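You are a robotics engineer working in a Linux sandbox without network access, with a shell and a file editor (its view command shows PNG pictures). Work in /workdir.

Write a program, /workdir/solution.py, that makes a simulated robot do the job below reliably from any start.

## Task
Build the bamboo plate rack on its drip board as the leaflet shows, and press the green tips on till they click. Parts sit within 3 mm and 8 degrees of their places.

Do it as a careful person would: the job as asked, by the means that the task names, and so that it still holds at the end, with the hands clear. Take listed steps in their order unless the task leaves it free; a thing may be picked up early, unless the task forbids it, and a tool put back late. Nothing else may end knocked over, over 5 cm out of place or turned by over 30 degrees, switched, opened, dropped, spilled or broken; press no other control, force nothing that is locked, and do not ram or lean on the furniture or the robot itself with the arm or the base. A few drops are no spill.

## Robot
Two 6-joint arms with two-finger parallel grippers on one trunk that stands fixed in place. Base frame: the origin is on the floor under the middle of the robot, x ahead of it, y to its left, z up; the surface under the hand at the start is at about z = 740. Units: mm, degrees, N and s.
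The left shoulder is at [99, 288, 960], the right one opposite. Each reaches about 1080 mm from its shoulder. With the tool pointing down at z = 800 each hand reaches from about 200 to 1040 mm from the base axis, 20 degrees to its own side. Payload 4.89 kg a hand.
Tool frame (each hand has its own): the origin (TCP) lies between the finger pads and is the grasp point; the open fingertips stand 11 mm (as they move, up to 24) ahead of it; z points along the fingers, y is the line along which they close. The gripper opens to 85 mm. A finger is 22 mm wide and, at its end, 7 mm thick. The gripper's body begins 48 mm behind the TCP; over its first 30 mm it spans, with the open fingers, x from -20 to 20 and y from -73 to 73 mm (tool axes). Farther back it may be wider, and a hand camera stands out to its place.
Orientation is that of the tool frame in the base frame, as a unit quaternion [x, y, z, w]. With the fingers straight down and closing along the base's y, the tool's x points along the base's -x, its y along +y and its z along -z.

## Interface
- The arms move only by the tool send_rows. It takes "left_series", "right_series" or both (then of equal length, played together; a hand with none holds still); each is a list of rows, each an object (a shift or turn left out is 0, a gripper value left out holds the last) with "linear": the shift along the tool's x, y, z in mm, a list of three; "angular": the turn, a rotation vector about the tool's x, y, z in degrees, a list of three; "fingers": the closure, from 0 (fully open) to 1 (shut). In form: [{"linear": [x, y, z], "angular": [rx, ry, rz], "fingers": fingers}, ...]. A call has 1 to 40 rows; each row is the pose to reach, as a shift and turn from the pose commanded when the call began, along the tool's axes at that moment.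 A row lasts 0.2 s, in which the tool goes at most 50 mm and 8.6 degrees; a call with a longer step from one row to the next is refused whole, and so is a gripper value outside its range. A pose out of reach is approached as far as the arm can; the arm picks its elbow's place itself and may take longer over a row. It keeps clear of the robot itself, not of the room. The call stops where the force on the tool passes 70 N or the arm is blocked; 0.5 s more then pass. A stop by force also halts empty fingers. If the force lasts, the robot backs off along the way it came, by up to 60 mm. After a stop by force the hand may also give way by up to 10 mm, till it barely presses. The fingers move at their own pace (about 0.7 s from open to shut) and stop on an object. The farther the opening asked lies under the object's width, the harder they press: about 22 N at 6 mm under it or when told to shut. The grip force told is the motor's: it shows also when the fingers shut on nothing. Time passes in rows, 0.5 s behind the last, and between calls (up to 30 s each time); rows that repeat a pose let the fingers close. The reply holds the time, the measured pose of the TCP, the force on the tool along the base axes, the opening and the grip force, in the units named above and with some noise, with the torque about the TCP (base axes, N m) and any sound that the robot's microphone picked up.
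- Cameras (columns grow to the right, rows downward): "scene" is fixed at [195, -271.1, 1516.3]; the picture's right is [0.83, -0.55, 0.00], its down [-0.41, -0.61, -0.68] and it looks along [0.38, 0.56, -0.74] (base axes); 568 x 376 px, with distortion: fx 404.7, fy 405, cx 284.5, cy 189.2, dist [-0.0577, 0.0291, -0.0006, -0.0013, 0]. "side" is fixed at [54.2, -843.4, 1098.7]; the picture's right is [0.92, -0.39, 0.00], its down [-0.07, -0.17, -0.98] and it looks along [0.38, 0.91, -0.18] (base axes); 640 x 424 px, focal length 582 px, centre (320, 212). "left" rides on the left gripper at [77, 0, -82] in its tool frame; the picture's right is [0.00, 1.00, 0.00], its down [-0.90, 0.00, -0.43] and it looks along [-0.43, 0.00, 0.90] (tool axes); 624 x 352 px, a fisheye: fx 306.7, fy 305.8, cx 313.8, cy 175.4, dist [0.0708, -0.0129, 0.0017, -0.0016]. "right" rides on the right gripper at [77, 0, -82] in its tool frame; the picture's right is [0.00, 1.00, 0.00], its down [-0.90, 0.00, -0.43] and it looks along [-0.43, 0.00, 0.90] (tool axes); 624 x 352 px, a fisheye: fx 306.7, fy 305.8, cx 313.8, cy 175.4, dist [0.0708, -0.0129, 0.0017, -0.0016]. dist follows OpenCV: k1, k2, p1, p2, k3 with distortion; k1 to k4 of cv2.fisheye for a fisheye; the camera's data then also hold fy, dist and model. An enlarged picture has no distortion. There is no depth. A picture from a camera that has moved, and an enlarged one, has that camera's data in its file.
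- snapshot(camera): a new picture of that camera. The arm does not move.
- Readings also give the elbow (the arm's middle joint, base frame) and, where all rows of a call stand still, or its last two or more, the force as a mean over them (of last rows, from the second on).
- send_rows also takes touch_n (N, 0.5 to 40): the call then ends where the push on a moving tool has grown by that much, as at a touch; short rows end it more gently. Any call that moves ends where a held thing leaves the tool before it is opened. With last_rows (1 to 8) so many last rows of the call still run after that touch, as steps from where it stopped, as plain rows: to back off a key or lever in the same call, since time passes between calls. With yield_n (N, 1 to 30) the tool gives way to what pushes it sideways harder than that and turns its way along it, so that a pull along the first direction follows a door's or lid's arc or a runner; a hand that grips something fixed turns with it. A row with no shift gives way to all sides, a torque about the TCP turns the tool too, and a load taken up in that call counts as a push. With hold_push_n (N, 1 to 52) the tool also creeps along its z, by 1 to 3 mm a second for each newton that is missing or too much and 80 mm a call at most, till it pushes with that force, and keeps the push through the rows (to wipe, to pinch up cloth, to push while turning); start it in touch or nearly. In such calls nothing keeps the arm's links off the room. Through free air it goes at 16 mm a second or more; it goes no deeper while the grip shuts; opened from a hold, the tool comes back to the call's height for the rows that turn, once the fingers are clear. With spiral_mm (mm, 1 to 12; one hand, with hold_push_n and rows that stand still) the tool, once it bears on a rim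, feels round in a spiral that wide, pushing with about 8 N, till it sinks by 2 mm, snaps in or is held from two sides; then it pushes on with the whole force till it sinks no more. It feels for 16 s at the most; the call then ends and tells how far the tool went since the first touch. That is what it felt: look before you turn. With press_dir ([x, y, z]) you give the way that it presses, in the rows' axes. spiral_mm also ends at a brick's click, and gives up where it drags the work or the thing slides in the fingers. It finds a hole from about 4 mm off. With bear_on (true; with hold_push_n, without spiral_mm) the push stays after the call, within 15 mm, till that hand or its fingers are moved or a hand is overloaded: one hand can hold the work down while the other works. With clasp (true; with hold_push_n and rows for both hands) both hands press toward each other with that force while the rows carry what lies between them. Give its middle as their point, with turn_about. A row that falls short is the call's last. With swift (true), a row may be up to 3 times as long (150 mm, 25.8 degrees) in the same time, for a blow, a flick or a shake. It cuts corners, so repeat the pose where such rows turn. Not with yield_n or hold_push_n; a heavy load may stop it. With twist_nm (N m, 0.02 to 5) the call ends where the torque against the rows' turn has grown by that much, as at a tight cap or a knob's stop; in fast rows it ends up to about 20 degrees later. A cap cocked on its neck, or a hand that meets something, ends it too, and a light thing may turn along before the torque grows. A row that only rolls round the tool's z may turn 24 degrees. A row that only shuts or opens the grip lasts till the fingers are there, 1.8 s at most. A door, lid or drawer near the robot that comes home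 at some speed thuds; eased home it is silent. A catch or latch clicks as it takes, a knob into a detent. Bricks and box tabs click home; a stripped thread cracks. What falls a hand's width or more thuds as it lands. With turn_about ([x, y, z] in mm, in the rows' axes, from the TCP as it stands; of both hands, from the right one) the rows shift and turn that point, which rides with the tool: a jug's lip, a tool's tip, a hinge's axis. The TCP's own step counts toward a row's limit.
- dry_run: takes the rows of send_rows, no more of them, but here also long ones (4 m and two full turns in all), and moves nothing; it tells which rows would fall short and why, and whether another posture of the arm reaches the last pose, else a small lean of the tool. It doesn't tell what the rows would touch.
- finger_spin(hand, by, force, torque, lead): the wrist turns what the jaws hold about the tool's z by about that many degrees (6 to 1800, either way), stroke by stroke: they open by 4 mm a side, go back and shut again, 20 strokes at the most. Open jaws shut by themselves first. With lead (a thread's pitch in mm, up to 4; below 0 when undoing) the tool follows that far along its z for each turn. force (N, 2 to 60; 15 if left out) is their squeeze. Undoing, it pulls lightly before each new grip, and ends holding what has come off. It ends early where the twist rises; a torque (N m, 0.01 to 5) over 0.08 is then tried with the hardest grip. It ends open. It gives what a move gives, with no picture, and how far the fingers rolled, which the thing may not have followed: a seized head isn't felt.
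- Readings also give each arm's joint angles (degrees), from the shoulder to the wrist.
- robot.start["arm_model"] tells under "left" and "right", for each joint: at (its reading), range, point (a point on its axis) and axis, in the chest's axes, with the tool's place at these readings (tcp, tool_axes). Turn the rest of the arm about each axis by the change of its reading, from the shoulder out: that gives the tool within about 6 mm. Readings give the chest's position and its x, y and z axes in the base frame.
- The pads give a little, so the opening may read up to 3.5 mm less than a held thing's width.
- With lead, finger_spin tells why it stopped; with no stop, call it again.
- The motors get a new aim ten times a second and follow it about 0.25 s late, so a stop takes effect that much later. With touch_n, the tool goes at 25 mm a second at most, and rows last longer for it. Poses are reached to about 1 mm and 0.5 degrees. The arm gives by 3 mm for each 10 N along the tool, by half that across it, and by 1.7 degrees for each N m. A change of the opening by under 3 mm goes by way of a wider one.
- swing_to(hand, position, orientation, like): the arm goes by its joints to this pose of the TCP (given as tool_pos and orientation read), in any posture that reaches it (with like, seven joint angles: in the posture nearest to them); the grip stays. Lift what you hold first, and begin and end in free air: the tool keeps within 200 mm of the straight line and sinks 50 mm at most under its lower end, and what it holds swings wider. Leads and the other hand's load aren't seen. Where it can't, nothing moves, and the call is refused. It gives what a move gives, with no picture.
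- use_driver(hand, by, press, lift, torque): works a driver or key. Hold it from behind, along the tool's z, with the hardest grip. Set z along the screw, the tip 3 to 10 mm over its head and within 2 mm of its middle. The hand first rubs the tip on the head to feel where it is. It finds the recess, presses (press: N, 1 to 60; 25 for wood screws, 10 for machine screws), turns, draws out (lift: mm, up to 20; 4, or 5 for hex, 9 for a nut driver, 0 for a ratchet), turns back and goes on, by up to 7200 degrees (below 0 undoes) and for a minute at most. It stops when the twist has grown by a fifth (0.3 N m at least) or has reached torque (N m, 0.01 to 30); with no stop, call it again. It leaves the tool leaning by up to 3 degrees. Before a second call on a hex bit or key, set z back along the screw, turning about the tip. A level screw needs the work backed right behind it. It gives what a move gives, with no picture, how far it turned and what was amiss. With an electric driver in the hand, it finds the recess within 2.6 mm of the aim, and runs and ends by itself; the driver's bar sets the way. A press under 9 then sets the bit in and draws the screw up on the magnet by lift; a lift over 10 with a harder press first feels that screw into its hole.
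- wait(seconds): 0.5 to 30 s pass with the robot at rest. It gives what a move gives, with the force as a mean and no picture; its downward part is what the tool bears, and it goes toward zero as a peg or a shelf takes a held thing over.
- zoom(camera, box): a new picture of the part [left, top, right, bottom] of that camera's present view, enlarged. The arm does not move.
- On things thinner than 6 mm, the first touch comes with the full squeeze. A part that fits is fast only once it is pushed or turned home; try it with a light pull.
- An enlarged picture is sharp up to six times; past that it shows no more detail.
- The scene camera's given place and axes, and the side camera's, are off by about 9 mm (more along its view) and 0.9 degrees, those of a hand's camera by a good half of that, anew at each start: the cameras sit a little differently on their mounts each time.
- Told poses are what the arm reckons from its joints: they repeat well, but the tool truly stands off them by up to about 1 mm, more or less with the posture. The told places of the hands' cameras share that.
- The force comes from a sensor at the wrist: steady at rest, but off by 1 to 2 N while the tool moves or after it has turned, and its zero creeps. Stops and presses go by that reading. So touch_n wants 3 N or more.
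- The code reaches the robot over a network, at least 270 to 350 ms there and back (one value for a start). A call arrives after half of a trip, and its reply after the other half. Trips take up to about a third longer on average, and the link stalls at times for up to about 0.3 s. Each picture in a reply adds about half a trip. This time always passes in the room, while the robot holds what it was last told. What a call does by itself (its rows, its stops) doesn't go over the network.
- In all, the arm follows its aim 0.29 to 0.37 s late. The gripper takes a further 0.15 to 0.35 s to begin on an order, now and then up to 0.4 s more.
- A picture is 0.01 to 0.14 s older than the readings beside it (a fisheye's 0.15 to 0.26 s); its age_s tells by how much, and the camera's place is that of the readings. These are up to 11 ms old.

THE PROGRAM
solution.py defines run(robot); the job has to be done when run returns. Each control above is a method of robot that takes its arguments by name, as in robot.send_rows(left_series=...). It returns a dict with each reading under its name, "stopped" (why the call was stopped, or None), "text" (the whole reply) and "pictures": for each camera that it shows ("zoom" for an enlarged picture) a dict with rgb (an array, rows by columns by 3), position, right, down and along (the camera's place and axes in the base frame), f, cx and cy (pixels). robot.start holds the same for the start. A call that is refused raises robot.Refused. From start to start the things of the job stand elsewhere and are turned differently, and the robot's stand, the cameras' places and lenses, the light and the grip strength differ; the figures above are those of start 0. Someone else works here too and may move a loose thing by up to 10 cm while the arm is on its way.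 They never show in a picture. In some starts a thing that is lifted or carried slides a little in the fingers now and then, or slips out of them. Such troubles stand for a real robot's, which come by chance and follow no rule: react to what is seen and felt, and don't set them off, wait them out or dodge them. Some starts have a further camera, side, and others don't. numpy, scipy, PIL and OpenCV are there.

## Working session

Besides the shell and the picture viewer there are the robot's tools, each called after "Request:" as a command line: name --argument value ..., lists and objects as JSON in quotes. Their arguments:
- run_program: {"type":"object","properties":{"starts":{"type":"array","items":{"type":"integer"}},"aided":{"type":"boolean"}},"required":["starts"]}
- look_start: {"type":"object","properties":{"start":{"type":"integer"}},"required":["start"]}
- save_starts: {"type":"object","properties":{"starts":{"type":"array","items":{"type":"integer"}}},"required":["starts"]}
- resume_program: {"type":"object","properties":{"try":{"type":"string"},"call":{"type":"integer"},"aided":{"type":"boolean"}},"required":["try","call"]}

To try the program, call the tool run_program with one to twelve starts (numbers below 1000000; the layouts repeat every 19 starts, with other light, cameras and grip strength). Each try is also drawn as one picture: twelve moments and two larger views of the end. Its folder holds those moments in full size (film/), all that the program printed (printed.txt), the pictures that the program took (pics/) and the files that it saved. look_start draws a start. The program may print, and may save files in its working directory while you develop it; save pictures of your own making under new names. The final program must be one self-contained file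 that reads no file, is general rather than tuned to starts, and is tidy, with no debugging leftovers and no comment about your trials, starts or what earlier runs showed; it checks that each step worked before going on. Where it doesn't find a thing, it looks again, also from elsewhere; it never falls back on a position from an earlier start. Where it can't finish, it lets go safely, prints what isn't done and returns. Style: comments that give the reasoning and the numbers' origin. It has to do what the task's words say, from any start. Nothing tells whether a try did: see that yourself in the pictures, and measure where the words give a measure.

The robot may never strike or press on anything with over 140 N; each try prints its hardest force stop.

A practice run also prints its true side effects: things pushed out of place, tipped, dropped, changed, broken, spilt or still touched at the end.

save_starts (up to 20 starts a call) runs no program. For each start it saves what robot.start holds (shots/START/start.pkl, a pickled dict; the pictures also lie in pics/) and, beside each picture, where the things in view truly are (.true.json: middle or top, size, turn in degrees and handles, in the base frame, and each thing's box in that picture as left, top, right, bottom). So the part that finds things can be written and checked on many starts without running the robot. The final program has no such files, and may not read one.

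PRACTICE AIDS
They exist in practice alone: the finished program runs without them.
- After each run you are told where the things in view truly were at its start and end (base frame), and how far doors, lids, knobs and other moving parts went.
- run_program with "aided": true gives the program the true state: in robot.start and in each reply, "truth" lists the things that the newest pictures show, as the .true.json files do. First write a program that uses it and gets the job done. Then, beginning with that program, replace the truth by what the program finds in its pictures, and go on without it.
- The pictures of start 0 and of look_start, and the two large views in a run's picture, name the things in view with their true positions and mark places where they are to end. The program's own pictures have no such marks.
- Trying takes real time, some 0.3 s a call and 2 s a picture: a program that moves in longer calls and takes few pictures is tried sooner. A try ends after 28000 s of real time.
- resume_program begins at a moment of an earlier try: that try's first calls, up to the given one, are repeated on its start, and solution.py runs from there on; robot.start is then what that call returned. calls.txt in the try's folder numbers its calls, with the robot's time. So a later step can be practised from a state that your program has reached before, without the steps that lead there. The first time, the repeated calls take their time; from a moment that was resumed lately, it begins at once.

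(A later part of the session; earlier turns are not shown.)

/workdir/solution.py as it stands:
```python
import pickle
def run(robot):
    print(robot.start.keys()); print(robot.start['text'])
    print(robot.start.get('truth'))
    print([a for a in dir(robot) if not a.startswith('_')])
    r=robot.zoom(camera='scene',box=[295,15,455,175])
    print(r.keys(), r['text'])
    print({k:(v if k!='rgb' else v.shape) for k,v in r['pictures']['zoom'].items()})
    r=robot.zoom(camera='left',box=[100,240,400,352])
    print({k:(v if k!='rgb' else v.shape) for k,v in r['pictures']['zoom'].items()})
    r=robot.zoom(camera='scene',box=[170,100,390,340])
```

View /workdir/dev/m0.png

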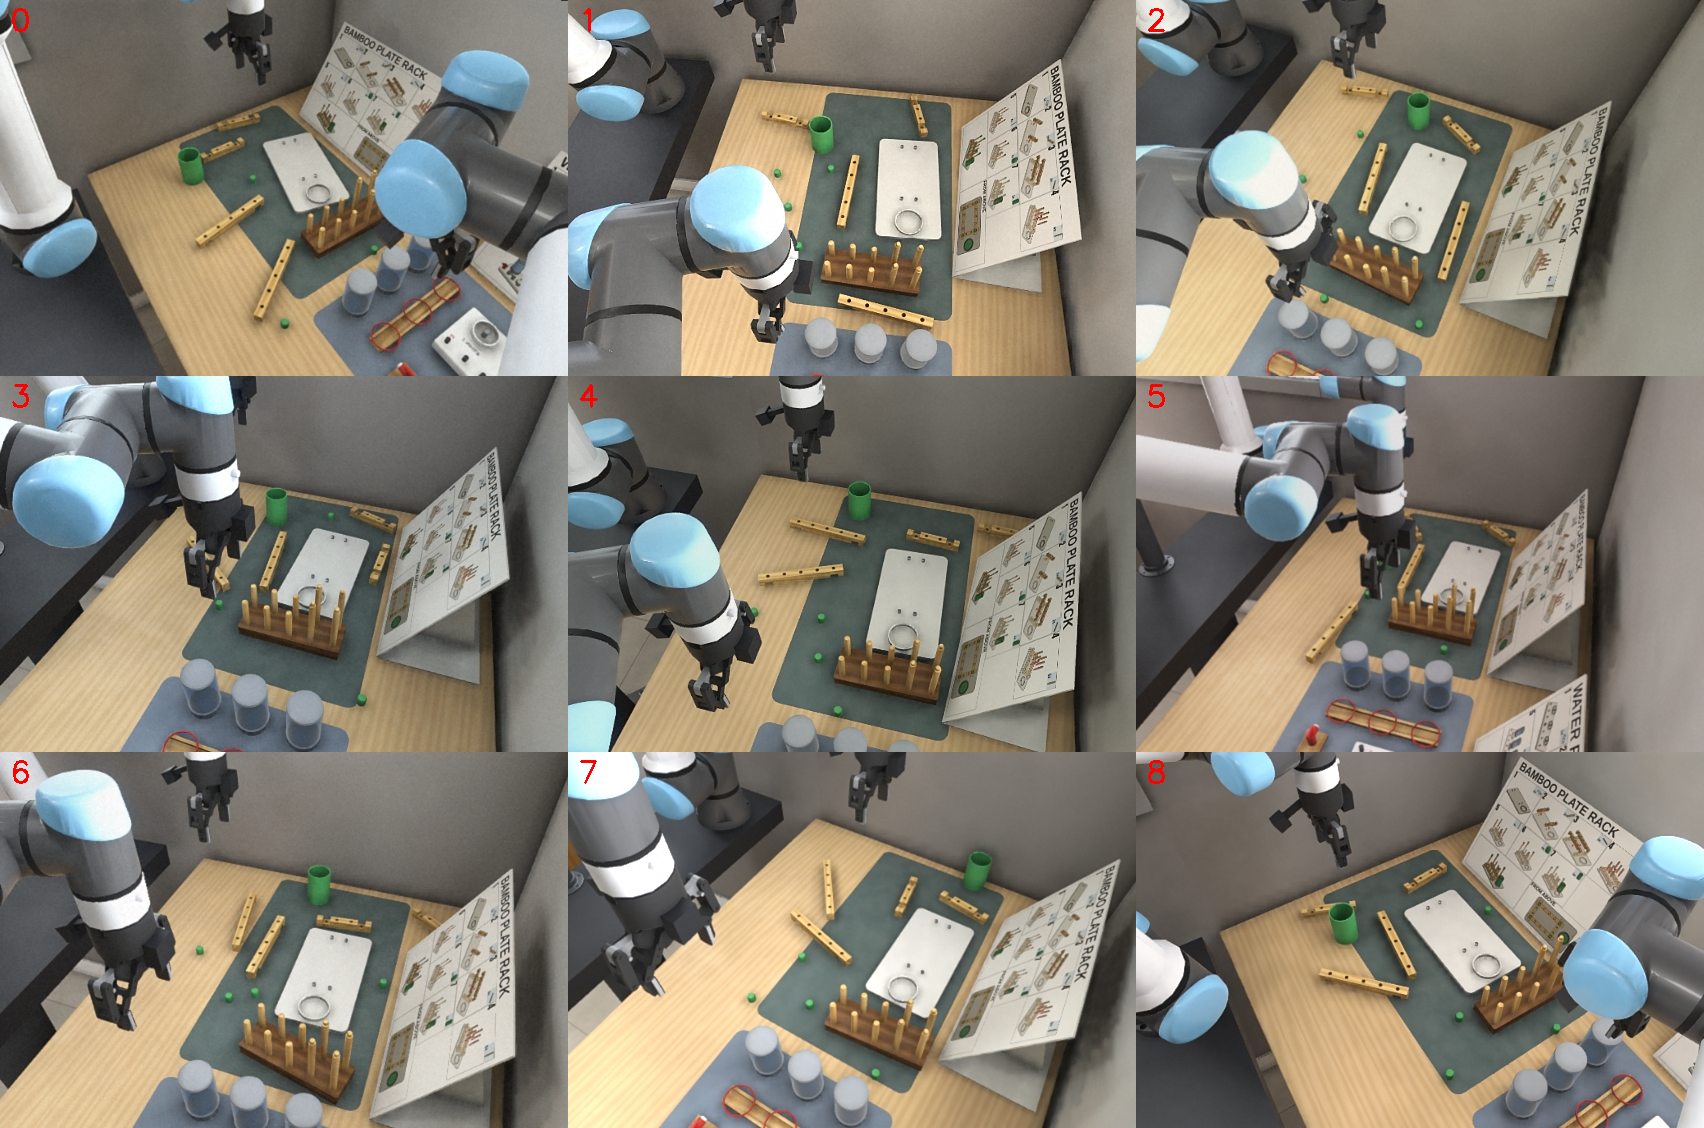

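View /workdir/dev/m1.png

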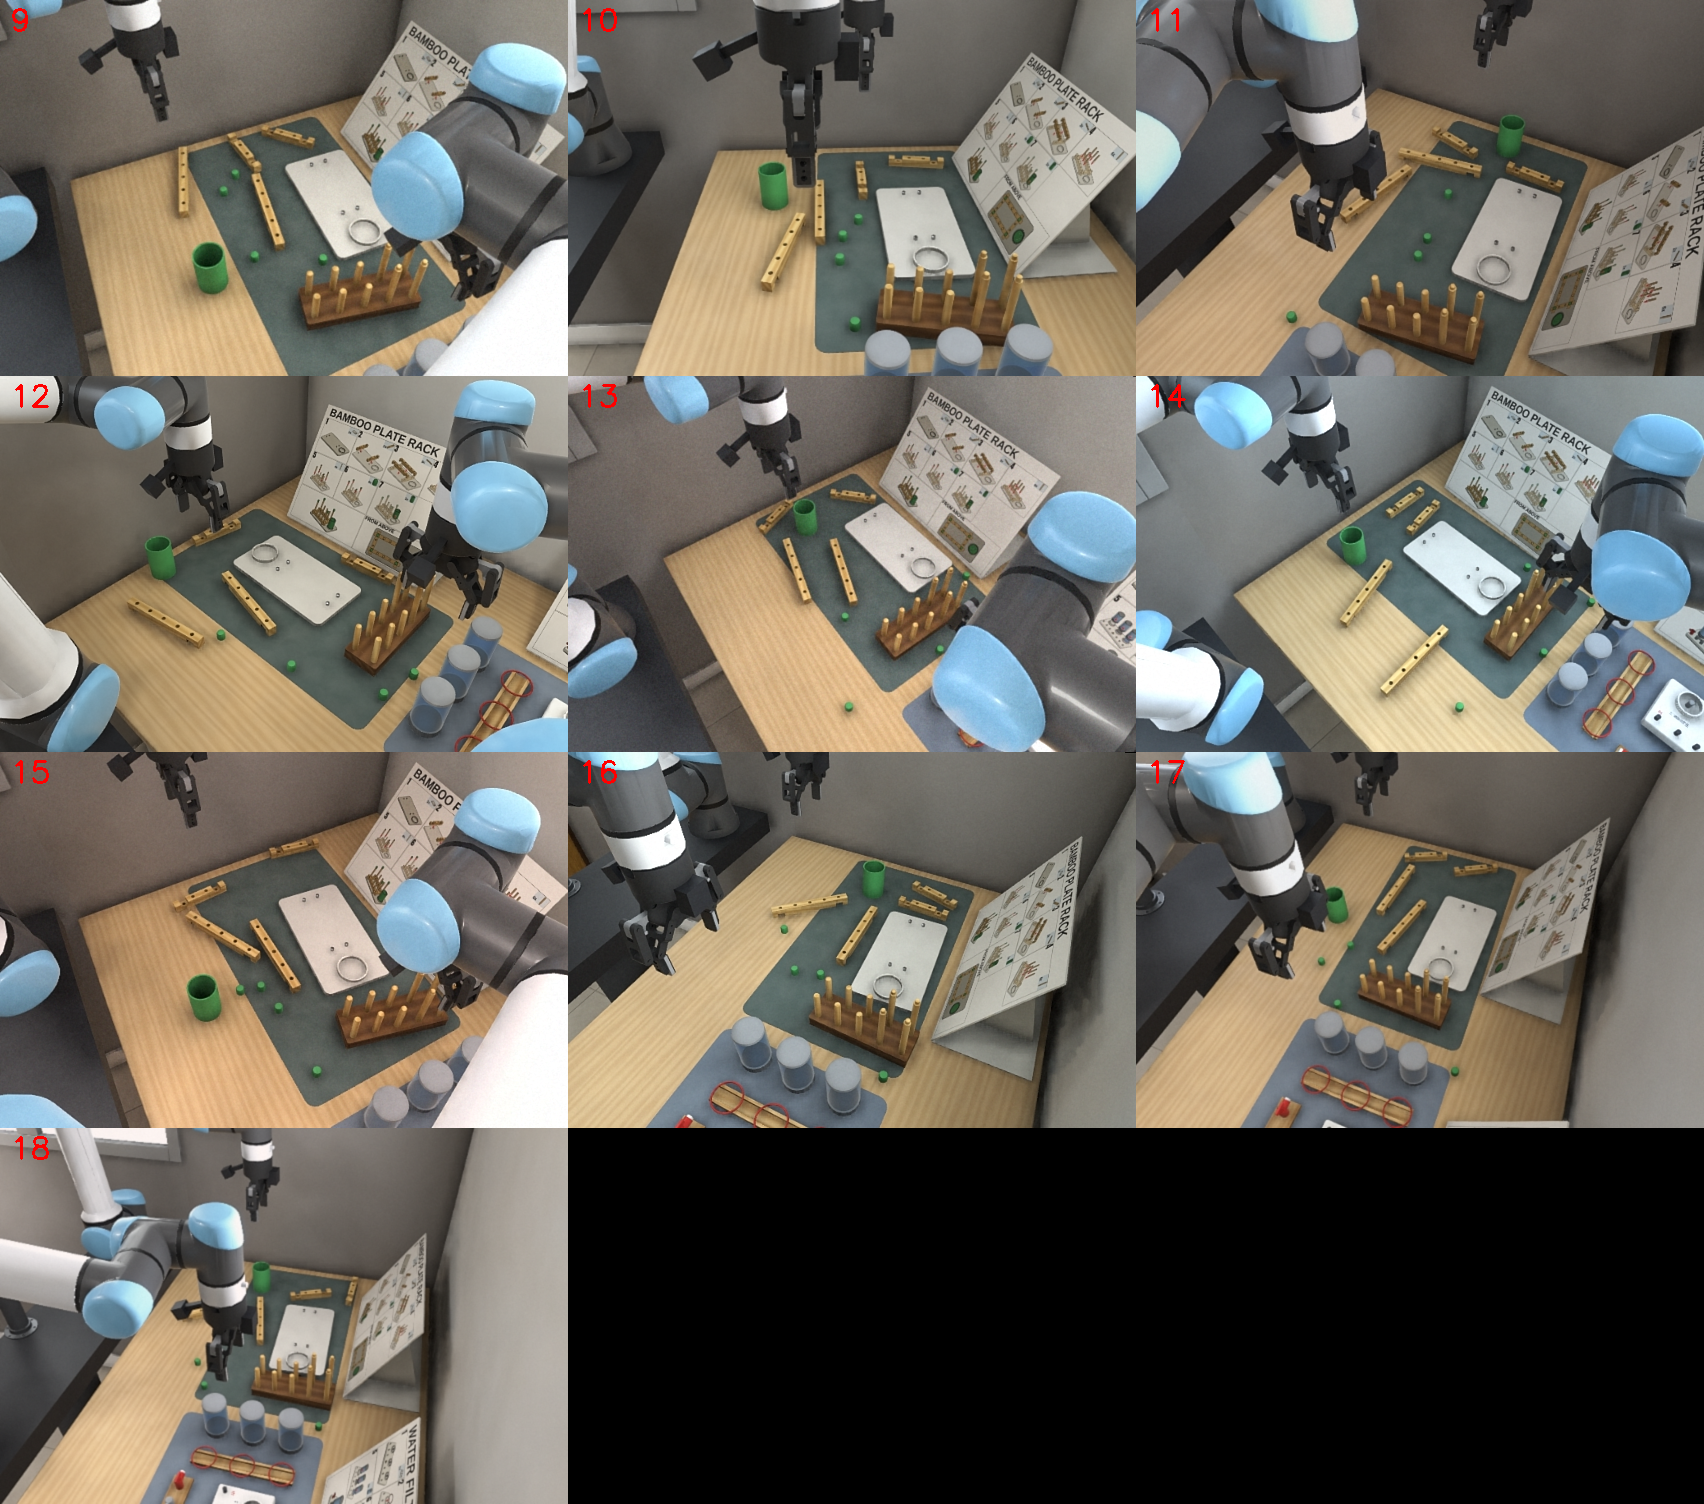

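```bash
cd /workdir; cat > dev/tr.py <<'E'
import json,glob
for s in range(19):
    seen={}
    for f in glob.glob(f'shots/{s}/pics/*.true.json'):
        for t in json.load(open(f))['things']:
            seen[(t['name'],tuple(t['centre']))]=t
    print('start',s,len(seen))
    for k in sorted(seen):
        t=seen[k]
        if 'peg' not in t['name']: print('   ',t['name'],t['centre'],t['size'],t['yaw'],t['tilt'],t['foot_top_z'])
    for n in ('short peg','tall peg'):
        L=[t for k,t in sorted(seen.items()) if t['name']==n]
        print('   ',n,[tuple(int(x) for x in t['centre'][:2]) for t in L],L[0]['size'],L[0]['foot_top_z'],L[0]['yaw'])
E
python3 dev/tr.py
```

```text
start 0 16
    cross bar [544.0, 523.0, 750.0] [130.0, 18.0, 20.0] 0.0 0 [740.0, 760.0]
    cross bar [644.0, 606.0, 750.0] [130.0, 18.0, 20.0] -13.0 0 [740.0, 760.0]
    drip board [689.0, 334.0, 750.0] [276.0, 150.0, 20.0] -105.0 0 [740.0, 760.0]
    long rail [439.0, 288.0, 751.0] [196.0, 18.0, 22.0] -170.0 0 [740.0, 762.0]
    long rail [440.0, 99.0, 751.0] [196.0, 18.0, 22.0] -145.0 0 [740.0, 762.0]
    spoon pot [431.0, 478.0, 783.0] [56.0, 56.0, 85.0] 94.0 0 [740.0, 825.0]
    short peg [(564, 103), (566, 147), (608, 102), (610, 146), (652, 100), (654, 144)] [12.0, 12.0, 80.0] [750.0, 830.0] -92.0
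    tall peg [(696, 98), (698, 142), (740, 97), (742, 141)] [12.0, 12.0, 128.0] [744.0, 872.0] -92.0
start 1 16
    cross bar [407.0, 407.0, 750.0] [130.0, 18.0, 20.0] 171.0 0 [740.0, 760.0]
    cross bar [760.0, 463.0, 750.0] [130.0, 18.0, 20.0] 105.0 0 [740.0, 760.0]
    drip board [743.0, 240.0, 750.0] [276.0, 150.0, 20.0] -87.0 0 [740.0, 760.0]
    long rail [602.0, 208.0, 751.0] [196.0, 18.0, 22.0] -93.0 0 [740.0, 762.0]
    long rail [711.0, -68.0, 751.0] [196.0, 18.0, 22.0] 172.0 0 [740.0, 762.0]
    spoon pot [517.0, 341.0, 783.0] [56.0, 56.0, 85.0] 177.0 0 [740.0, 825.0]
    short peg [(586, -6), (587, 38), (630, -8), (631, 36), (674, -10), (675, 34)] [12.0, 12.0, 80.0] [750.0, 830.0] -92.0
    tall peg [(718, -11), (719, 33), (762, -13), (763, 31)] [12.0, 12.0, 128.0] [744.0, 872.0] -92.0
start 2 16
    cross bar [430.0, 476.0, 750.0] [130.0, 18.0, 20.0] 15.0 0 [740.0, 760.0]
    cross bar [729.0, 438.0, 750.0] [130.0, 18.0, 20.0] 150.0 0 [740.0, 760.0]
    drip board [698.0, 232.0, 750.0] [276.0, 150.0, 20.0] -90.0 0 [740.0, 760.0]
    long rail [575.0, 230.0, 751.0] [196.0, 18.0, 22.0] -80.0 0 [740.0, 762.0]
    long rail [814.0, 150.0, 751.0] [196.0, 18.0, 22.0] -86.0 0 [740.0, 762.0]
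    spoon pot [607.0, 442.0, 783.0] [56.0, 56.0, 85.0] 63.0 0 [740.0, 825.0]
    short peg [(589, 3), (592, 47), (633, 0), (636, 44), (677, -3), (680, 41)] [12.0, 12.0, 80.0] [750.0, 830.0] -94.0
    tall peg [(721, -6), (724, 38), (765, -9), (768, 35)] [12.0, 12.0, 128.0] [744.0, 872.0] -94.0
start 3 16
    cross bar [733.0, 476.0, 750.0] [130.0, 18.0, 20.0] 160.0 0 [740.0, 760.0]
    cross bar [779.0, 309.0, 750.0] [130.0, 18.0, 20.0] 85.0 0 [740.0, 760.0]
    drip board [660.0, 252.0, 750.0] [276.0, 150.0, 20.0] -93.0 0 [740.0, 760.0]
    long rail [388.0, 183.0, 751.0] [196.0, 18.0, 22.0] 142.0 0 [740.0, 762.0]
    long rail [537.0, 239.0, 751.0] [196.0, 18.0, 22.0] -84.0 0 [740.0, 762.0]
    spoon pot [486.0, 405.0, 783.0] [56.0, 56.0, 85.0] 105.0 0 [740.0, 825.0]
    short peg [(554, 33), (554, 77), (598, 34), (598, 78), (641, 78), (642, 34)] [12.0, 12.0, 80.0] [750.0, 830.0] -90.0
    tall peg [(685, 78), (686, 34), (729, 78), (730, 34)] [12.0, 12.0, 128.0] [744.0, 872.0] -90.0
start 4 16
    cross bar [804.0, 510.0, 750.0] [130.0, 18.0, 20.0] -5.0 0 [740.0, 760.0]
    cross bar [974.0, 576.0, 750.0] [130.0, 18.0, 20.0] 177.0 0 [740.0, 760.0]
    drip board [777.0, 325.0, 750.0] [276.0, 150.0, 20.0] -88.0 0 [740.0, 760.0]
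    long rail [521.0, 332.0, 751.0] [196.0, 18.0, 22.0] 22.0 0 [740.0, 762.0]
    long rail [543.0, 477.0, 751.0] [196.0, 18.0, 22.0] -5.0 0 [740.0, 762.0]
    spoon pot [604.0, 568.0, 783.0] [56.0, 56.0, 85.0] 128.0 0 [740.0, 825.0]
    short peg [(679, 110), (679, 154), (723, 111), (723, 155), (767, 111), (767, 155)] [12.0, 12.0, 80.0] [750.0, 830.0] -90.0
    tall peg [(811, 111), (811, 155), (855, 111), (855, 155)] [12.0, 12.0, 128.0] [744.0, 872.0] -90.0
start 5 16
    cross bar [485.0, 440.0, 750.0] [130.0, 18.0, 20.0] -54.0 0 [740.0, 760.0]
    cross bar [747.0, 483.0, 750.0] [130.0, 18.0, 20.0] 143.0 0 [740.0, 760.0]
    drip board [687.0, 262.0, 750.0] [276.0, 150.0, 20.0] -94.0 0 [740.0, 760.0]
    long rail [436.0, -32.0, 751.0] [196.0, 18.0, 22.0] 81.0 0 [740.0, 762.0]
    long rail [544.0, 247.0, 751.0] [196.0, 18.0, 22.0] -90.0 0 [740.0, 762.0]
    spoon pot [465.0, 258.0, 783.0] [56.0, 56.0, 85.0] -37.0 0 [740.0, 825.0]
    short peg [(569, 38), (569, 82), (613, 38), (613, 82), (657, 38), (657, 82)] [12.0, 12.0, 80.0] [750.0, 830.0] -90.0
    tall peg [(701, 38), (701, 82), (745, 38), (745, 82)] [12.0, 12.0, 128.0] [744.0, 872.0] -90.0
start 6 16
    cross bar [707.0, 437.0, 750.0] [130.0, 18.0, 20.0] 7.0 0 [740.0, 760.0]
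    cross bar [915.0, 499.0, 750.0] [130.0, 18.0, 20.0] 143.0 0 [740.0, 760.0]
    drip board [713.0, 264.0, 750.0] [276.0, 150.0, 20.0] -89.0 0 [740.0, 760.0]
    long rail [477.0, 372.0, 751.0] [196.0, 18.0, 22.0] 101.0 0 [740.0, 762.0]
    long rail [559.0, 306.0, 751.0] [196.0, 18.0, 22.0] -90.0 0 [740.0, 762.0]
    spoon pot [618.0, 524.0, 783.0] [56.0, 56.0, 85.0] 43.0 0 [740.0, 825.0]
    short peg [(628, 39), (638, 82), (670, 29), (680, 72), (713, 19), (723, 62)] [12.0, 12.0, 80.0] [750.0, 830.0] -103.0
    tall peg [(756, 9), (766, 52), (799, -1), (809, 42)] [12.0, 12.0, 128.0] [744.0, 872.0] -103.0
start 7 16
    cross bar [632.0, 434.0, 750.0] [130.0, 18.0, 20.0] -82.0 0 [740.0, 760.0]
    cross bar [771.0, 472.0, 750.0] [130.0, 18.0, 20.0] -10.0 0 [740.0, 760.0]
    drip board [747.0, 278.0, 750.0] [276.0, 150.0, 20.0] -91.0 0 [740.0, 760.0]
    long rail [447.0, 357.0, 751.0] [196.0, 18.0, 22.0] 125.0 0 [740.0, 762.0]
    long rail [515.0, 210.0, 751.0] [196.0, 18.0, 22.0] -17.0 0 [740.0, 762.0]
    spoon pot [761.0, 577.0, 783.0] [56.0, 56.0, 85.0] 4.0 0 [740.0, 825.0]
    short peg [(658, 79), (661, 35), (702, 83), (705, 39), (745, 87), (749, 43)] [12.0, 12.0, 80.0] [750.0, 830.0] -85.0
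    tall peg [(789, 91), (793, 47), (833, 94), (837, 50)] [12.0, 12.0, 128.0] [744.0, 872.0] -85.0
start 8 16
    cross bar [448.0, 519.0, 750.0] [130.0, 18.0, 20.0] 159.0 0 [740.0, 760.0]
    cross bar [705.0, 487.0, 750.0] [130.0, 18.0, 20.0] -173.0 0 [740.0, 760.0]
    drip board [670.0, 280.0, 750.0] [276.0, 150.0, 20.0] -90.0 0 [740.0, 760.0]
    long rail [421.0, 283.0, 751.0] [196.0, 18.0, 22.0] -47.0 0 [740.0, 762.0]
    long rail [533.0, 340.0, 751.0] [196.0, 18.0, 22.0] -98.0 0 [740.0, 762.0]
    spoon pot [450.0, 431.0, 783.0] [56.0, 56.0, 85.0] 38.0 0 [740.0, 825.0]
    short peg [(601, 58), (602, 102), (645, 57), (646, 101), (689, 56), (690, 100)] [12.0, 12.0, 80.0] [750.0, 830.0] -91.0
    tall peg [(733, 55), (734, 99), (777, 54), (778, 98)] [12.0, 12.0, 128.0] [744.0, 872.0] -91.0
start 9 16
    cross bar [580.0, 466.0, 750.0] [130.0, 18.0, 20.0] -83.0 0 [740.0, 760.0]
    cross bar [695.0, 472.0, 750.0] [130.0, 18.0, 20.0] -48.0 0 [740.0, 760.0]
    drip board [713.0, 246.0, 750.0] [276.0, 150.0, 20.0] -93.0 0 [740.0, 760.0]
    long rail [426.0, 436.0, 751.0] [196.0, 18.0, 22.0] 74.0 0 [740.0, 762.0]
    long rail [557.0, 282.0, 751.0] [196.0, 18.0, 22.0] -99.0 0 [740.0, 762.0]
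    spoon pot [400.0, 175.0, 783.0] [56.0, 56.0, 85.0] 165.0 0 [740.0, 825.0]
    short peg [(531, 23), (541, 66), (574, 14), (584, 56), (617, 4), (626, 47)] [12.0, 12.0, 80.0] [750.0, 830.0] -103.0
    tall peg [(659, -6), (669, 37), (702, -16), (712, 27)] [12.0, 12.0, 128.0] [744.0, 872.0] -103.0
start 10 16
    cross bar [649.0, 386.0, 750.0] [130.0, 18.0, 20.0] -90.0 0 [740.0, 760.0]
    cross bar [786.0, 459.0, 750.0] [130.0, 18.0, 20.0] 172.0 0 [740.0, 760.0]
    drip board [754.0, 209.0, 750.0] [276.0, 150.0, 20.0] -90.0 0 [740.0, 760.0]
    long rail [495.0, 153.0, 751.0] [196.0, 18.0, 22.0] -105.0 0 [740.0, 762.0]
    long rail [557.0, 271.0, 751.0] [196.0, 18.0, 22.0] -89.0 0 [740.0, 762.0]
    spoon pot [462.0, 316.0, 783.0] [56.0, 56.0, 85.0] -79.0 0 [740.0, 825.0]
    short peg [(660, -26), (669, 17), (703, -34), (712, 9), (747, -43), (755, 0)] [12.0, 12.0, 80.0] [750.0, 830.0] -101.0
    tall peg [(790, -51), (798, -8), (833, -60), (841, -17)] [12.0, 12.0, 128.0] [744.0, 872.0] -101.0
start 11 16
    cross bar [490.0, 437.0, 750.0] [130.0, 18.0, 20.0] 165.0 0 [740.0, 760.0]
    cross bar [699.0, 415.0, 750.0] [130.0, 18.0, 20.0] -2.0 0 [740.0, 760.0]
    drip board [707.0, 244.0, 750.0] [276.0, 150.0, 20.0] -88.0 0 [740.0, 760.0]
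    long rail [414.0, 208.0, 751.0] [196.0, 18.0, 22.0] 75.0 0 [740.0, 762.0]
    long rail [490.0, 356.0, 751.0] [196.0, 18.0, 22.0] 9.0 0 [740.0, 762.0]
    spoon pot [612.0, 483.0, 783.0] [56.0, 56.0, 85.0] 65.0 0 [740.0, 825.0]
    short peg [(551, -11), (559, -55), (595, -4), (602, -47), (638, 4), (646, -39)] [12.0, 12.0, 80.0] [750.0, 830.0] -80.0
    tall peg [(681, 12), (689, -31), (725, 20), (732, -24)] [12.0, 12.0, 128.0] [744.0, 872.0] -80.0
start 12 16
    cross bar [644.0, 615.0, 750.0] [130.0, 18.0, 20.0] 168.0 0 [740.0, 760.0]
    cross bar [792.0, 259.0, 750.0] [130.0, 18.0, 20.0] -84.0 0 [740.0, 760.0]
    drip board [661.0, 366.0, 750.0] [276.0, 150.0, 20.0] 88.0 0 [740.0, 760.0]
    long rail [372.0, 468.0, 751.0] [196.0, 18.0, 22.0] 100.0 0 [740.0, 762.0]
    long rail [529.0, 385.0, 751.0] [196.0, 18.0, 22.0] -103.0 0 [740.0, 762.0]
    spoon pot [468.0, 602.0, 783.0] [56.0, 56.0, 85.0] 106.0 0 [740.0, 825.0]
    short peg [(577, 93), (577, 137), (621, 93), (621, 137), (665, 93), (665, 137)] [12.0, 12.0, 80.0] [750.0, 830.0] -90.0
    tall peg [(709, 93), (709, 137), (753, 93), (753, 137)] [12.0, 12.0, 128.0] [744.0, 872.0] -90.0
start 13 16
    cross bar [561.0, 551.0, 750.0] [130.0, 18.0, 20.0] 23.0 0 [740.0, 760.0]
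    cross bar [778.0, 488.0, 750.0] [130.0, 18.0, 20.0] -46.0 0 [740.0, 760.0]
    drip board [770.0, 278.0, 750.0] [276.0, 150.0, 20.0] -88.0 0 [740.0, 760.0]
    long rail [512.0, 360.0, 751.0] [196.0, 18.0, 22.0] 75.0 0 [740.0, 762.0]
    long rail [605.0, 289.0, 751.0] [196.0, 18.0, 22.0] -110.0 0 [740.0, 762.0]
    spoon pot [610.0, 469.0, 783.0] [56.0, 56.0, 85.0] -2.0 0 [740.0, 825.0]
    short peg [(576, 44), (576, 88), (620, 44), (620, 88), (664, 43), (664, 87)] [12.0, 12.0, 80.0] [750.0, 830.0] -90.0
    tall peg [(708, 43), (708, 87), (752, 43), (752, 87)] [12.0, 12.0, 128.0] [744.0, 872.0] -90.0
start 14 16
    cross bar [742.0, 451.0, 750.0] [130.0, 18.0, 20.0] 9.0 0 [740.0, 760.0]
    cross bar [746.0, 526.0, 750.0] [130.0, 18.0, 20.0] -180.0 0 [740.0, 760.0]
    drip board [695.0, 274.0, 750.0] [276.0, 150.0, 20.0] -91.0 0 [740.0, 760.0]
    long rail [436.0, 172.0, 751.0] [196.0, 18.0, 22.0] -177.0 0 [740.0, 762.0]
    long rail [477.0, 377.0, 751.0] [196.0, 18.0, 22.0] 16.0 0 [740.0, 762.0]
    spoon pot [529.0, 484.0, 783.0] [56.0, 56.0, 85.0] 116.0 0 [740.0, 825.0]
    short peg [(590, 88), (593, 44), (634, 90), (637, 46), (678, 92), (681, 48)] [12.0, 12.0, 80.0] [750.0, 830.0] -87.0
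    tall peg [(722, 95), (724, 51), (766, 97), (768, 53)] [12.0, 12.0, 128.0] [744.0, 872.0] -87.0
start 15 16
    cross bar [468.0, 478.0, 750.0] [130.0, 18.0, 20.0] 5.0 0 [740.0, 760.0]
    cross bar [745.0, 521.0, 750.0] [130.0, 18.0, 20.0] 171.0 0 [740.0, 760.0]
    drip board [681.0, 238.0, 750.0] [276.0, 150.0, 20.0] -96.0 0 [740.0, 760.0]
    long rail [466.0, 345.0, 751.0] [196.0, 18.0, 22.0] 116.0 0 [740.0, 762.0]
    long rail [544.0, 248.0, 751.0] [196.0, 18.0, 22.0] -90.0 0 [740.0, 762.0]
    spoon pot [370.0, 198.0, 783.0] [56.0, 56.0, 85.0] -121.0 0 [740.0, 825.0]
    short peg [(584, 7), (595, 50), (627, -4), (638, 39), (670, -14), (680, 28)] [12.0, 12.0, 80.0] [750.0, 830.0] -104.0
    tall peg [(712, -25), (723, 18), (755, -36), (766, 7)] [12.0, 12.0, 128.0] [744.0, 872.0] -104.0
start 16 16
    cross bar [743.0, 388.0, 750.0] [130.0, 18.0, 20.0] -2.0 0 [740.0, 760.0]
    cross bar [753.0, 451.0, 750.0] [130.0, 18.0, 20.0] -16.0 0 [740.0, 760.0]
    drip board [752.0, 210.0, 750.0] [276.0, 150.0, 20.0] -88.0 0 [740.0, 760.0]
    long rail [477.0, 269.0, 751.0] [196.0, 18.0, 22.0] 42.0 0 [740.0, 762.0]
    long rail [632.0, 228.0, 751.0] [196.0, 18.0, 22.0] -90.0 0 [740.0, 762.0]
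    spoon pot [596.0, 402.0, 783.0] [56.0, 56.0, 85.0] -118.0 0 [740.0, 825.0]
    short peg [(660, -21), (662, 23), (704, -23), (706, 21), (748, -24), (750, 20)] [12.0, 12.0, 80.0] [750.0, 830.0] -92.0
    tall peg [(792, -26), (794, 18), (836, -27), (838, 17)] [12.0, 12.0, 128.0] [744.0, 872.0] -92.0
start 17 16
    cross bar [522.0, 482.0, 750.0] [130.0, 18.0, 20.0] 25.0 0 [740.0, 760.0]
    cross bar [681.0, 481.0, 750.0] [130.0, 18.0, 20.0] -151.0 0 [740.0, 760.0]
    drip board [701.0, 211.0, 750.0] [276.0, 150.0, 20.0] -93.0 0 [740.0, 760.0]
    long rail [492.0, 322.0, 751.0] [196.0, 18.0, 22.0] -95.0 0 [740.0, 762.0]
    long rail [560.0, 203.0, 751.0] [196.0, 18.0, 22.0] -103.0 0 [740.0, 762.0]
    spoon pot [377.0, 182.0, 783.0] [56.0, 56.0, 85.0] -67.0 0 [740.0, 825.0]
    short peg [(556, -13), (558, 31), (600, -15), (602, 29), (644, -17), (646, 27)] [12.0, 12.0, 80.0] [750.0, 830.0] -93.0
    tall peg [(688, -19), (690, 25), (732, -21), (734, 23)] [12.0, 12.0, 128.0] [744.0, 872.0] -93.0
start 18 16
    cross bar [661.0, 411.0, 750.0] [130.0, 18.0, 20.0] 23.0 0 [740.0, 760.0]
    cross bar [786.0, 463.0, 750.0] [130.0, 18.0, 20.0] 88.0 0 [740.0, 760.0]
    drip board [680.0, 212.0, 750.0] [276.0, 150.0, 20.0] -87.0 0 [740.0, 760.0]
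    long rail [386.0, 261.0, 751.0] [196.0, 18.0, 22.0] 35.0 0 [740.0, 762.0]
    long rail [538.0, 253.0, 751.0] [196.0, 18.0, 22.0] -74.0 0 [740.0, 762.0]
    spoon pot [496.0, 419.0, 783.0] [56.0, 56.0, 85.0] -14.0 0 [740.0, 825.0]
    short peg [(608, -9), (609, 35), (652, -9), (653, 35), (696, -10), (697, 34)] [12.0, 12.0, 80.0] [750.0, 830.0] -91.0
    tall peg [(740, -11), (741, 33), (784, -11), (785, 33)] [12.0, 12.0, 128.0] [744.0, 872.0] -91.0
```

```bash
cd /workdir; cat > dev/base.py <<'E'
import time, pickle, os
import numpy as np, cv2
from scipy.spatial.transform import Rotation as Rot, Slerp

def down(yaw, pitch=0.0):
    return Rot.from_euler('z', yaw, degrees=True) * Rot.from_quat([0,1,0,0]) * Rot.from_euler('y', pitch, degrees=True)

class Arm:
    def __init__(s, robot, side):
        s.robot, s.side = robot, side
        s.r = robot.start
        s.p = np.array(robot.start[side+'_tool_pos'], float)
        s.R = Rot.from_quat(robot.start[side+'_orientation'])
    def read(s, k): return np.array(s.r[s.side+'_'+k])
    def send(s, rows, **kw):
        t=time.time()
        s.r = s.robot.send_rows(**{s.side+'_series': rows}, **kw)
        s.dt=time.time()-t
        return s.r
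    def move(s, p, R=None, step=45, fingers=None, hold=0, **kw):
        p = np.array(p, float); R = s.R if R is None else R
        d = s.R.inv().apply(p - s.p); rv = (s.R.inv()*R).as_rotvec(degrees=True)
        n = int(max(1, np.ceil(np.linalg.norm(d)/step), np.ceil(np.linalg.norm(rv)/8)))
        rows = [{'linear': (d*k/n).tolist(), 'angular': (rv*k/n).tolist()} for k in list(range(1, n+1))+[n]*hold]
        if fingers is not None:
            for r in rows: r['fingers'] = fingers
        s.send(rows, **kw)
        s.p, s.R = p, R
        if s.r['stopped']:
            print('STOP', s.r['stopped'])
        return s.r
E
cat dev/base.py > solution.py; cat >> solution.py <<'E'
def run(robot):
    print(os.getcwd(), os.listdir('.'))
    L=Arm(robot,'left'); R=Arm(robot,'right')
    r=R.move([450,-450,1050]); print(r['text'], r['pictures'].keys(), R.dt)
    r=L.move([650,400,1000],down(0,-40)); print(r['text'], r['pictures'].keys(), L.dt)
    t=time.time();robot.snapshot(camera='left');print(time.time()-t)
    t=time.time();robot.snapshot(camera='scene');print(time.time()-t)
    for b in ([320,25,400,105],[370,50,450,130],[300,70,380,150],[340,110,420,190]):
        t=time.time();robot.zoom(camera='scene',box=b);print(time.time()-t)
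    for b in ([100,0,312,176],[312,0,524,176],[100,140,312,352],[312,140,524,352]):
        t=time.time();robot.zoom(camera='left',box=b);print(time.time()-t)
E
```

```text
(no output)
```

Request:
run_program --starts '[0]' --aided true

```text
start 0: the program ran to its end; ended at 11 s after 12 calls; force stops 0; side effects: none; picture: runs/003_start0/film.png
truly, at the start (base frame, mm): drip board middle [689.0, 334.0, 750.0], turned -105.0 degrees; cross bar middle [644.0, 606.0, 750.0], turned -13.0 degrees; long rail middle [439.0, 288.0, 751.0], turned -170.0 degrees; cross bar middle [544.0, 523.0, 750.0], turned 0.0 degrees; long rail middle [440.0, 99.0, 751.0], turned -145.0 degrees; short peg middle [566.0, 147.0, 790.0], turned -92.0 degrees; short peg middle [564.0, 103.0, 790.0], turned -92.0 degrees; short peg middle [610.0, 146.0, 790.0], turned -92.0 degrees; short peg middle [608.0, 102.0, 790.0], turned -92.0 degrees; short peg middle [654.0, 144.0, 790.0], turned -92.0 degrees; short peg middle [652.0, 100.0, 790.0], turned -92.0 degrees; tall peg middle [698.0, 142.0, 808.0], turned -92.0 degrees; tall peg middle [696.0, 98.0, 808.0], turned -92.0 degrees; tall peg middle [742.0, 141.0, 808.0], turned -92.0 degrees; tall peg middle [740.0, 97.0, 808.0], turned -92.0 degrees; spoon pot middle [431.0, 478.0, 783.0], turned 94.0 degrees
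truly, at the end (base frame, mm): drip board middle [689.0, 334.0, 750.0], turned -105.0 degrees; cross bar middle [644.0, 606.0, 750.0], turned -13.0 degrees; long rail middle [439.0, 288.0, 751.0], turned -170.0 degrees; cross bar middle [544.0, 523.0, 750.0], turned 0.0 degrees; long rail middle [440.0, 99.0, 751.0], turned -145.0 degrees; short peg middle [566.0, 147.0, 790.0], turned -92.0 degrees; short peg middle [564.0, 103.0, 790.0], turned -92.0 degrees; short peg middle [610.0, 146.0, 790.0], turned -92.0 degrees; short peg middle [608.0, 102.0, 790.0], turned -92.0 degrees; short peg middle [654.0, 144.0, 790.0], turned -92.0 degrees; short peg middle [652.0, 100.0, 790.0], turned -92.0 degrees; tall peg middle [698.0, 142.0, 808.0], turned -92.0 degrees; tall peg middle [696.0, 98.0, 808.0], turned -92.0 degrees; tall peg middle [742.0, 141.0, 808.0], turned -92.0 degrees; tall peg middle [740.0, 97.0, 808.0], turned -92.0 degrees; spoon pot middle [431.0, 478.0, 783.0], turned 94.0 degrees
/workdir/runs/003_start0 ['.link', 'solution.py', 'printed.txt', 'pics']
time: 2.5
left_tool_pos: [602.6, 441.5, 1019.4]
left_orientation: [0.0, 1.0, 0.0, 0.0]
left_force: [-0.4, 0.3, -0.2]
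left_moment: [-0.05, -0.06, 0.0]
left_finger_gap: 85.1
left_gripper_force: 0.1
left_joint angles: [-16.6, 7.2, 0.0, 100.7, 107.9, 90.0, -16.6]
left_elbow: [113.0, 428.2, 1382.0]
right_tool_pos: [449.8, -449.7, 1050.1]
right_orientation: [0.0, 1.0, 0.002, 0.001]
right_force: [-0.4, 0.0, -1.2]
right_moment: [-0.01, -0.04, -0.01]
right_finger_gap: 85.1
right_gripper_force: 0.0
right_joint angles: [-24.5, -16.1, 0.0, 117.3, 101.3, 89.8, -24.5]
right_elbow: [-44.0, -365.0, 1368.1]
right joints allow a turn about the tool's z of: [200.0, -150.0]
chest position: [-0.0, -0.1, 959.9]
chest axes: [[1.0, -0.0001, 0.0], [0.0001, 1.0, 0.0], [0.0, 0.0, 1.0]] dict_keys([]) 2.18332839012146
time: 4.6
left_tool_pos: [649.7, 399.8, 999.9]
left_orientation: [-0.001, 0.94, 0.003, 0.34]
left_force: [-1.5, -1.9, -0.7]
left_moment: [0.2, -0.18, 0.15]
left_finger_gap: 85.1
left_gripper_force: 0.1
left_joint angles: [-15.1, 5.8, 0.0, 125.7, 170.4, 80.8, -11.7]
left_elbow: [103.1, 424.1, 1382.8]
right_tool_pos: [450.1, -450.0, 1049.8]
right_orientation: [0.0, 1.0, 0.0, 0.0]
right_force: [-0.6, -0.1, 0.0]
right_moment: [0.01, -0.08, -0.02]
right_finger_gap: 85.1
right_gripper_force: 0.1
right_joint angles: [-24.4, -16.0, 0.0, 117.3, 101.3, 90.0, -24.4]
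right_elbow: [-44.1, -364.9, 1369.1]
left joints allow a turn about the tool's z of: [160.0, -180.0]
chest position: [-0.0, 0.0, 959.9]
chest axes: [[1.0, 0.0, 0.0], [0.0, 1.0, 0.0], [0.0, 0.0, 1.0]] dict_keys([]) 1.7380943298339844
1.8686392307281494
1.024705410003662
0.8677244186401367
0.682060718536377
0.6931722164154053
0.701744794845581
1.1835050582885742
1.321467399597168
1.404158353805542
2.1570682525634766
```

```bash
cd /workdir; cat > dev/tile.py <<'E'
import sys, cv2, numpy as np
# tile.py out cols height files...
out,cols,h=sys.argv[1],int(sys.argv[2]),int(sys.argv[3])
ims=[]
for f in sys.argv[4:]:
    rot=f.endswith('@'); f=f.rstrip('@')
    im=cv2.imread(f)
    if rot: im=im[::-1,::-1].copy()
    im=cv2.resize(im,(int(im.shape[1]*h/im.shape[0]),h),interpolation=cv2.INTER_AREA if h<im.shape[0] else cv2.INTER_CUBIC)
    cv2.putText(im,f.split('/')[-1][:-4],(3,14),0,.5,(0,255,255),1)
    ims.append(im)
w=max(i.shape[1] for i in ims)
ims=[np.pad(i,((0,0),(0,w-i.shape[1]),(0,0))) for i in ims]
while len(ims)%cols: ims.append(ims[0]*0)
cv2.imwrite(out,np.vstack([np.hstack(ims[i:i+cols]) for i in range(0,len(ims),cols)]))
E
ls runs/003_start0/pics | grep png; P=runs/003_start0/pics; python3 dev/tile.py dev/t.png 2 450 $(ls $P/*zoom.png | head -4);  python3 dev/tile.py dev/t2.png 2 520 $(ls $P/*zoom.png | tail -4 | tac | sed 's/$/@/')
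```

```text
000_left.png
000_right.png
000_scene.png
000_side.png
003_left.png
004_scene.png
005_zoom.png
006_zoom.png
007_zoom.png
008_zoom.png
009_zoom.png
010_zoom.png
011_zoom.png
012_zoom.png
```

View /workdir/dev/t.png

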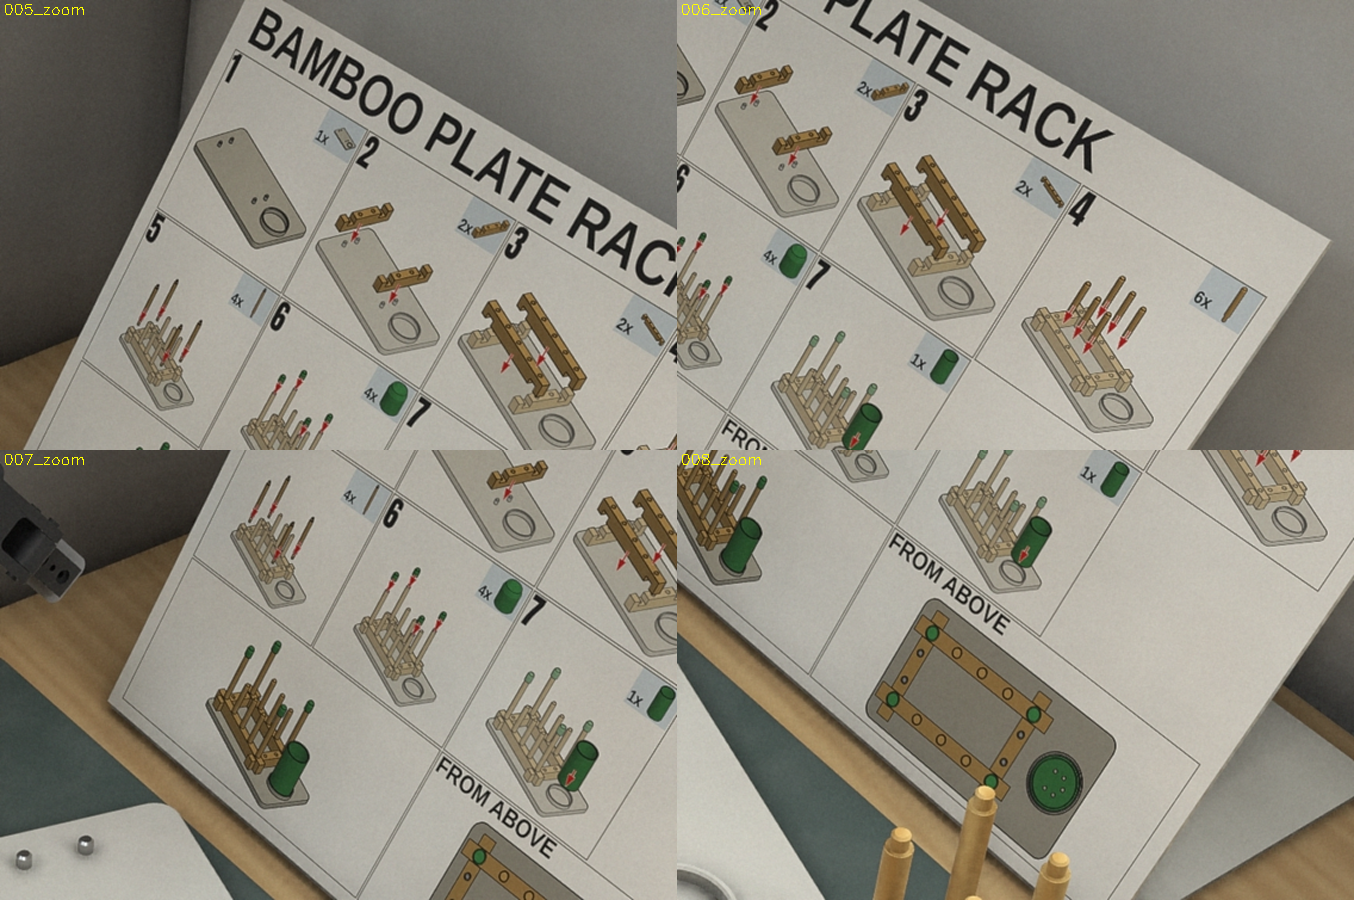

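View /workdir/dev/t2.png

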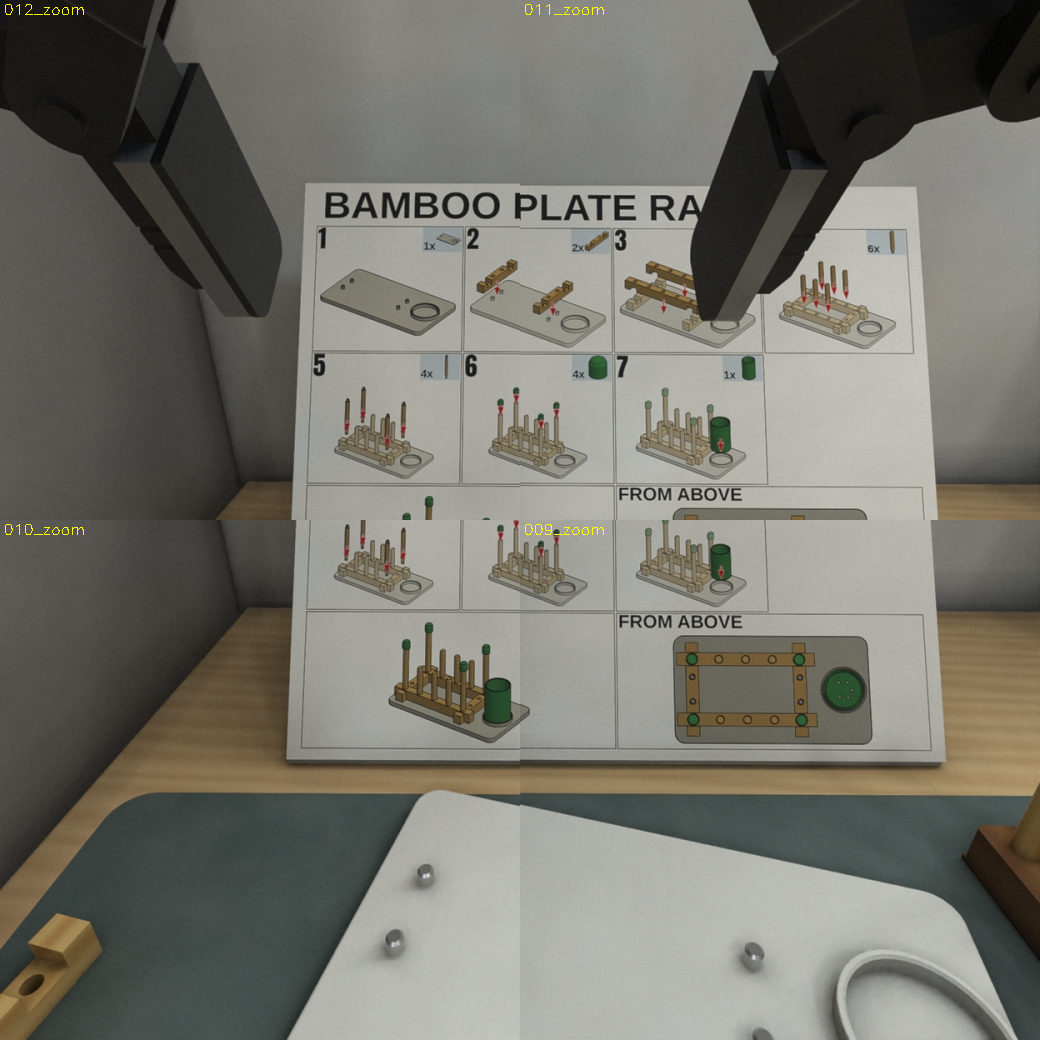

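```bash
cd /workdir; cat >> dev/base.py <<'E'

CAM_P=np.array([77.,0,-82]); _a=np.arctan2(.4315,.9021)
CAM_R=np.array([[0,1,0],[-np.cos(_a),0,-np.sin(_a)],[-np.sin(_a),0,np.cos(_a)]]).T
def fish_px(arm, P):
    c = CAM_R.T @ (arm.R.inv().apply(np.array(P,float)-arm.p)-CAM_P)
    th=np.arctan2(np.hypot(c[0],c[1]),c[2]); k=[0.0708,-0.0129,0.0017,-0.0016]
    td=th*(1+k[0]*th**2+k[1]*th**4+k[2]*th**6+k[3]*th**8)
    return np.array([313.8,175.4])+306.3*td*c[:2]/max(np.hypot(c[0],c[1]),1e-9), np.linalg.norm(c)
SH=[]
def look(arm,P,half,name=''):
    u,d=fish_px(arm,P); h=half/d*306
    box=[max(0,u[0]-h),max(0,u[1]-h),min(624,u[0]+h),min(352,u[1]+h)]
    r=arm.robot.zoom(camera=arm.side,box=[int(b) for b in box])
    z=r['pictures']['zoom']
    print(name,np.round(box),r['text'],z['rgb'].shape,z['f'],z['cx'],z['cy'])
    SH.append(dict(name=name,pic=z,p=arm.read('tool_pos'),q=arm.read('orientation'),cp=arm.p,cq=arm.R.as_quat(),truth=r.get('truth')))
    pickle.dump(SH,open('shots.pkl','wb'))
def view(arm,P,yaw,h,half,name,off=20,pitch=0):
    """camera h above P, and off behind it"""
    R=down(yaw,pitch); c=np.array(P,float)+Rot.from_euler('z',yaw,degrees=True).apply([-off,0,h])
    arm.move(c-R.apply(CAM_P),R,hold=2)
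    look(arm,P,half,name)
E
cat dev/base.py > solution.py; cat >> solution.py <<'E'
def run(robot):
    L=Arm(robot,'left'); R=Arm(robot,'right')
    r=R.move([450,-450,1050])
    r=robot.snapshot(camera='left'); print(r.keys(), r['text'])
    r=robot.zoom(camera='left',box=[0,0,624,352]); print(r['text'],{k:(v if k!='rgb' else v.shape) for k,v in r['pictures']['zoom'].items()})
    B=[689,334,750]
    for yaw in (0,-70,70):
        view(L,B,yaw,290,150,f'board{yaw}',off=90)
    view(L,[544,523,750],0,250,80,'bar_hi',off=70)
    view(L,[544,523,750],90,170,80,'bar',off=30)
    view(L,[544,523,750],90,170,80,'bar_obl',off=110)
    view(L,[431,478,790],90,200,80,'pot',off=80)
    view(L,[439,288,750],100,200,110,'rail',off=30)
    view(L,[439,288,750],100,170,110,'rail_obl',off=120)
    view(L,[560,385,750],0,150,25,'tip',off=110)
    view(L,[560,385,750],0,280,25,'tip',off=30)
    view(L,[652,120,800],0,250,130,'pegs',off=90)
    view(L,[652,120,800],-90,230,130,'pegs',off=90)
    view(L,[720,120,860],-90,160,50,'tall',off=100)
    view(L,[590,125,820],-90,190,50,'short',off=100)
E
```

```text
(no output)
```

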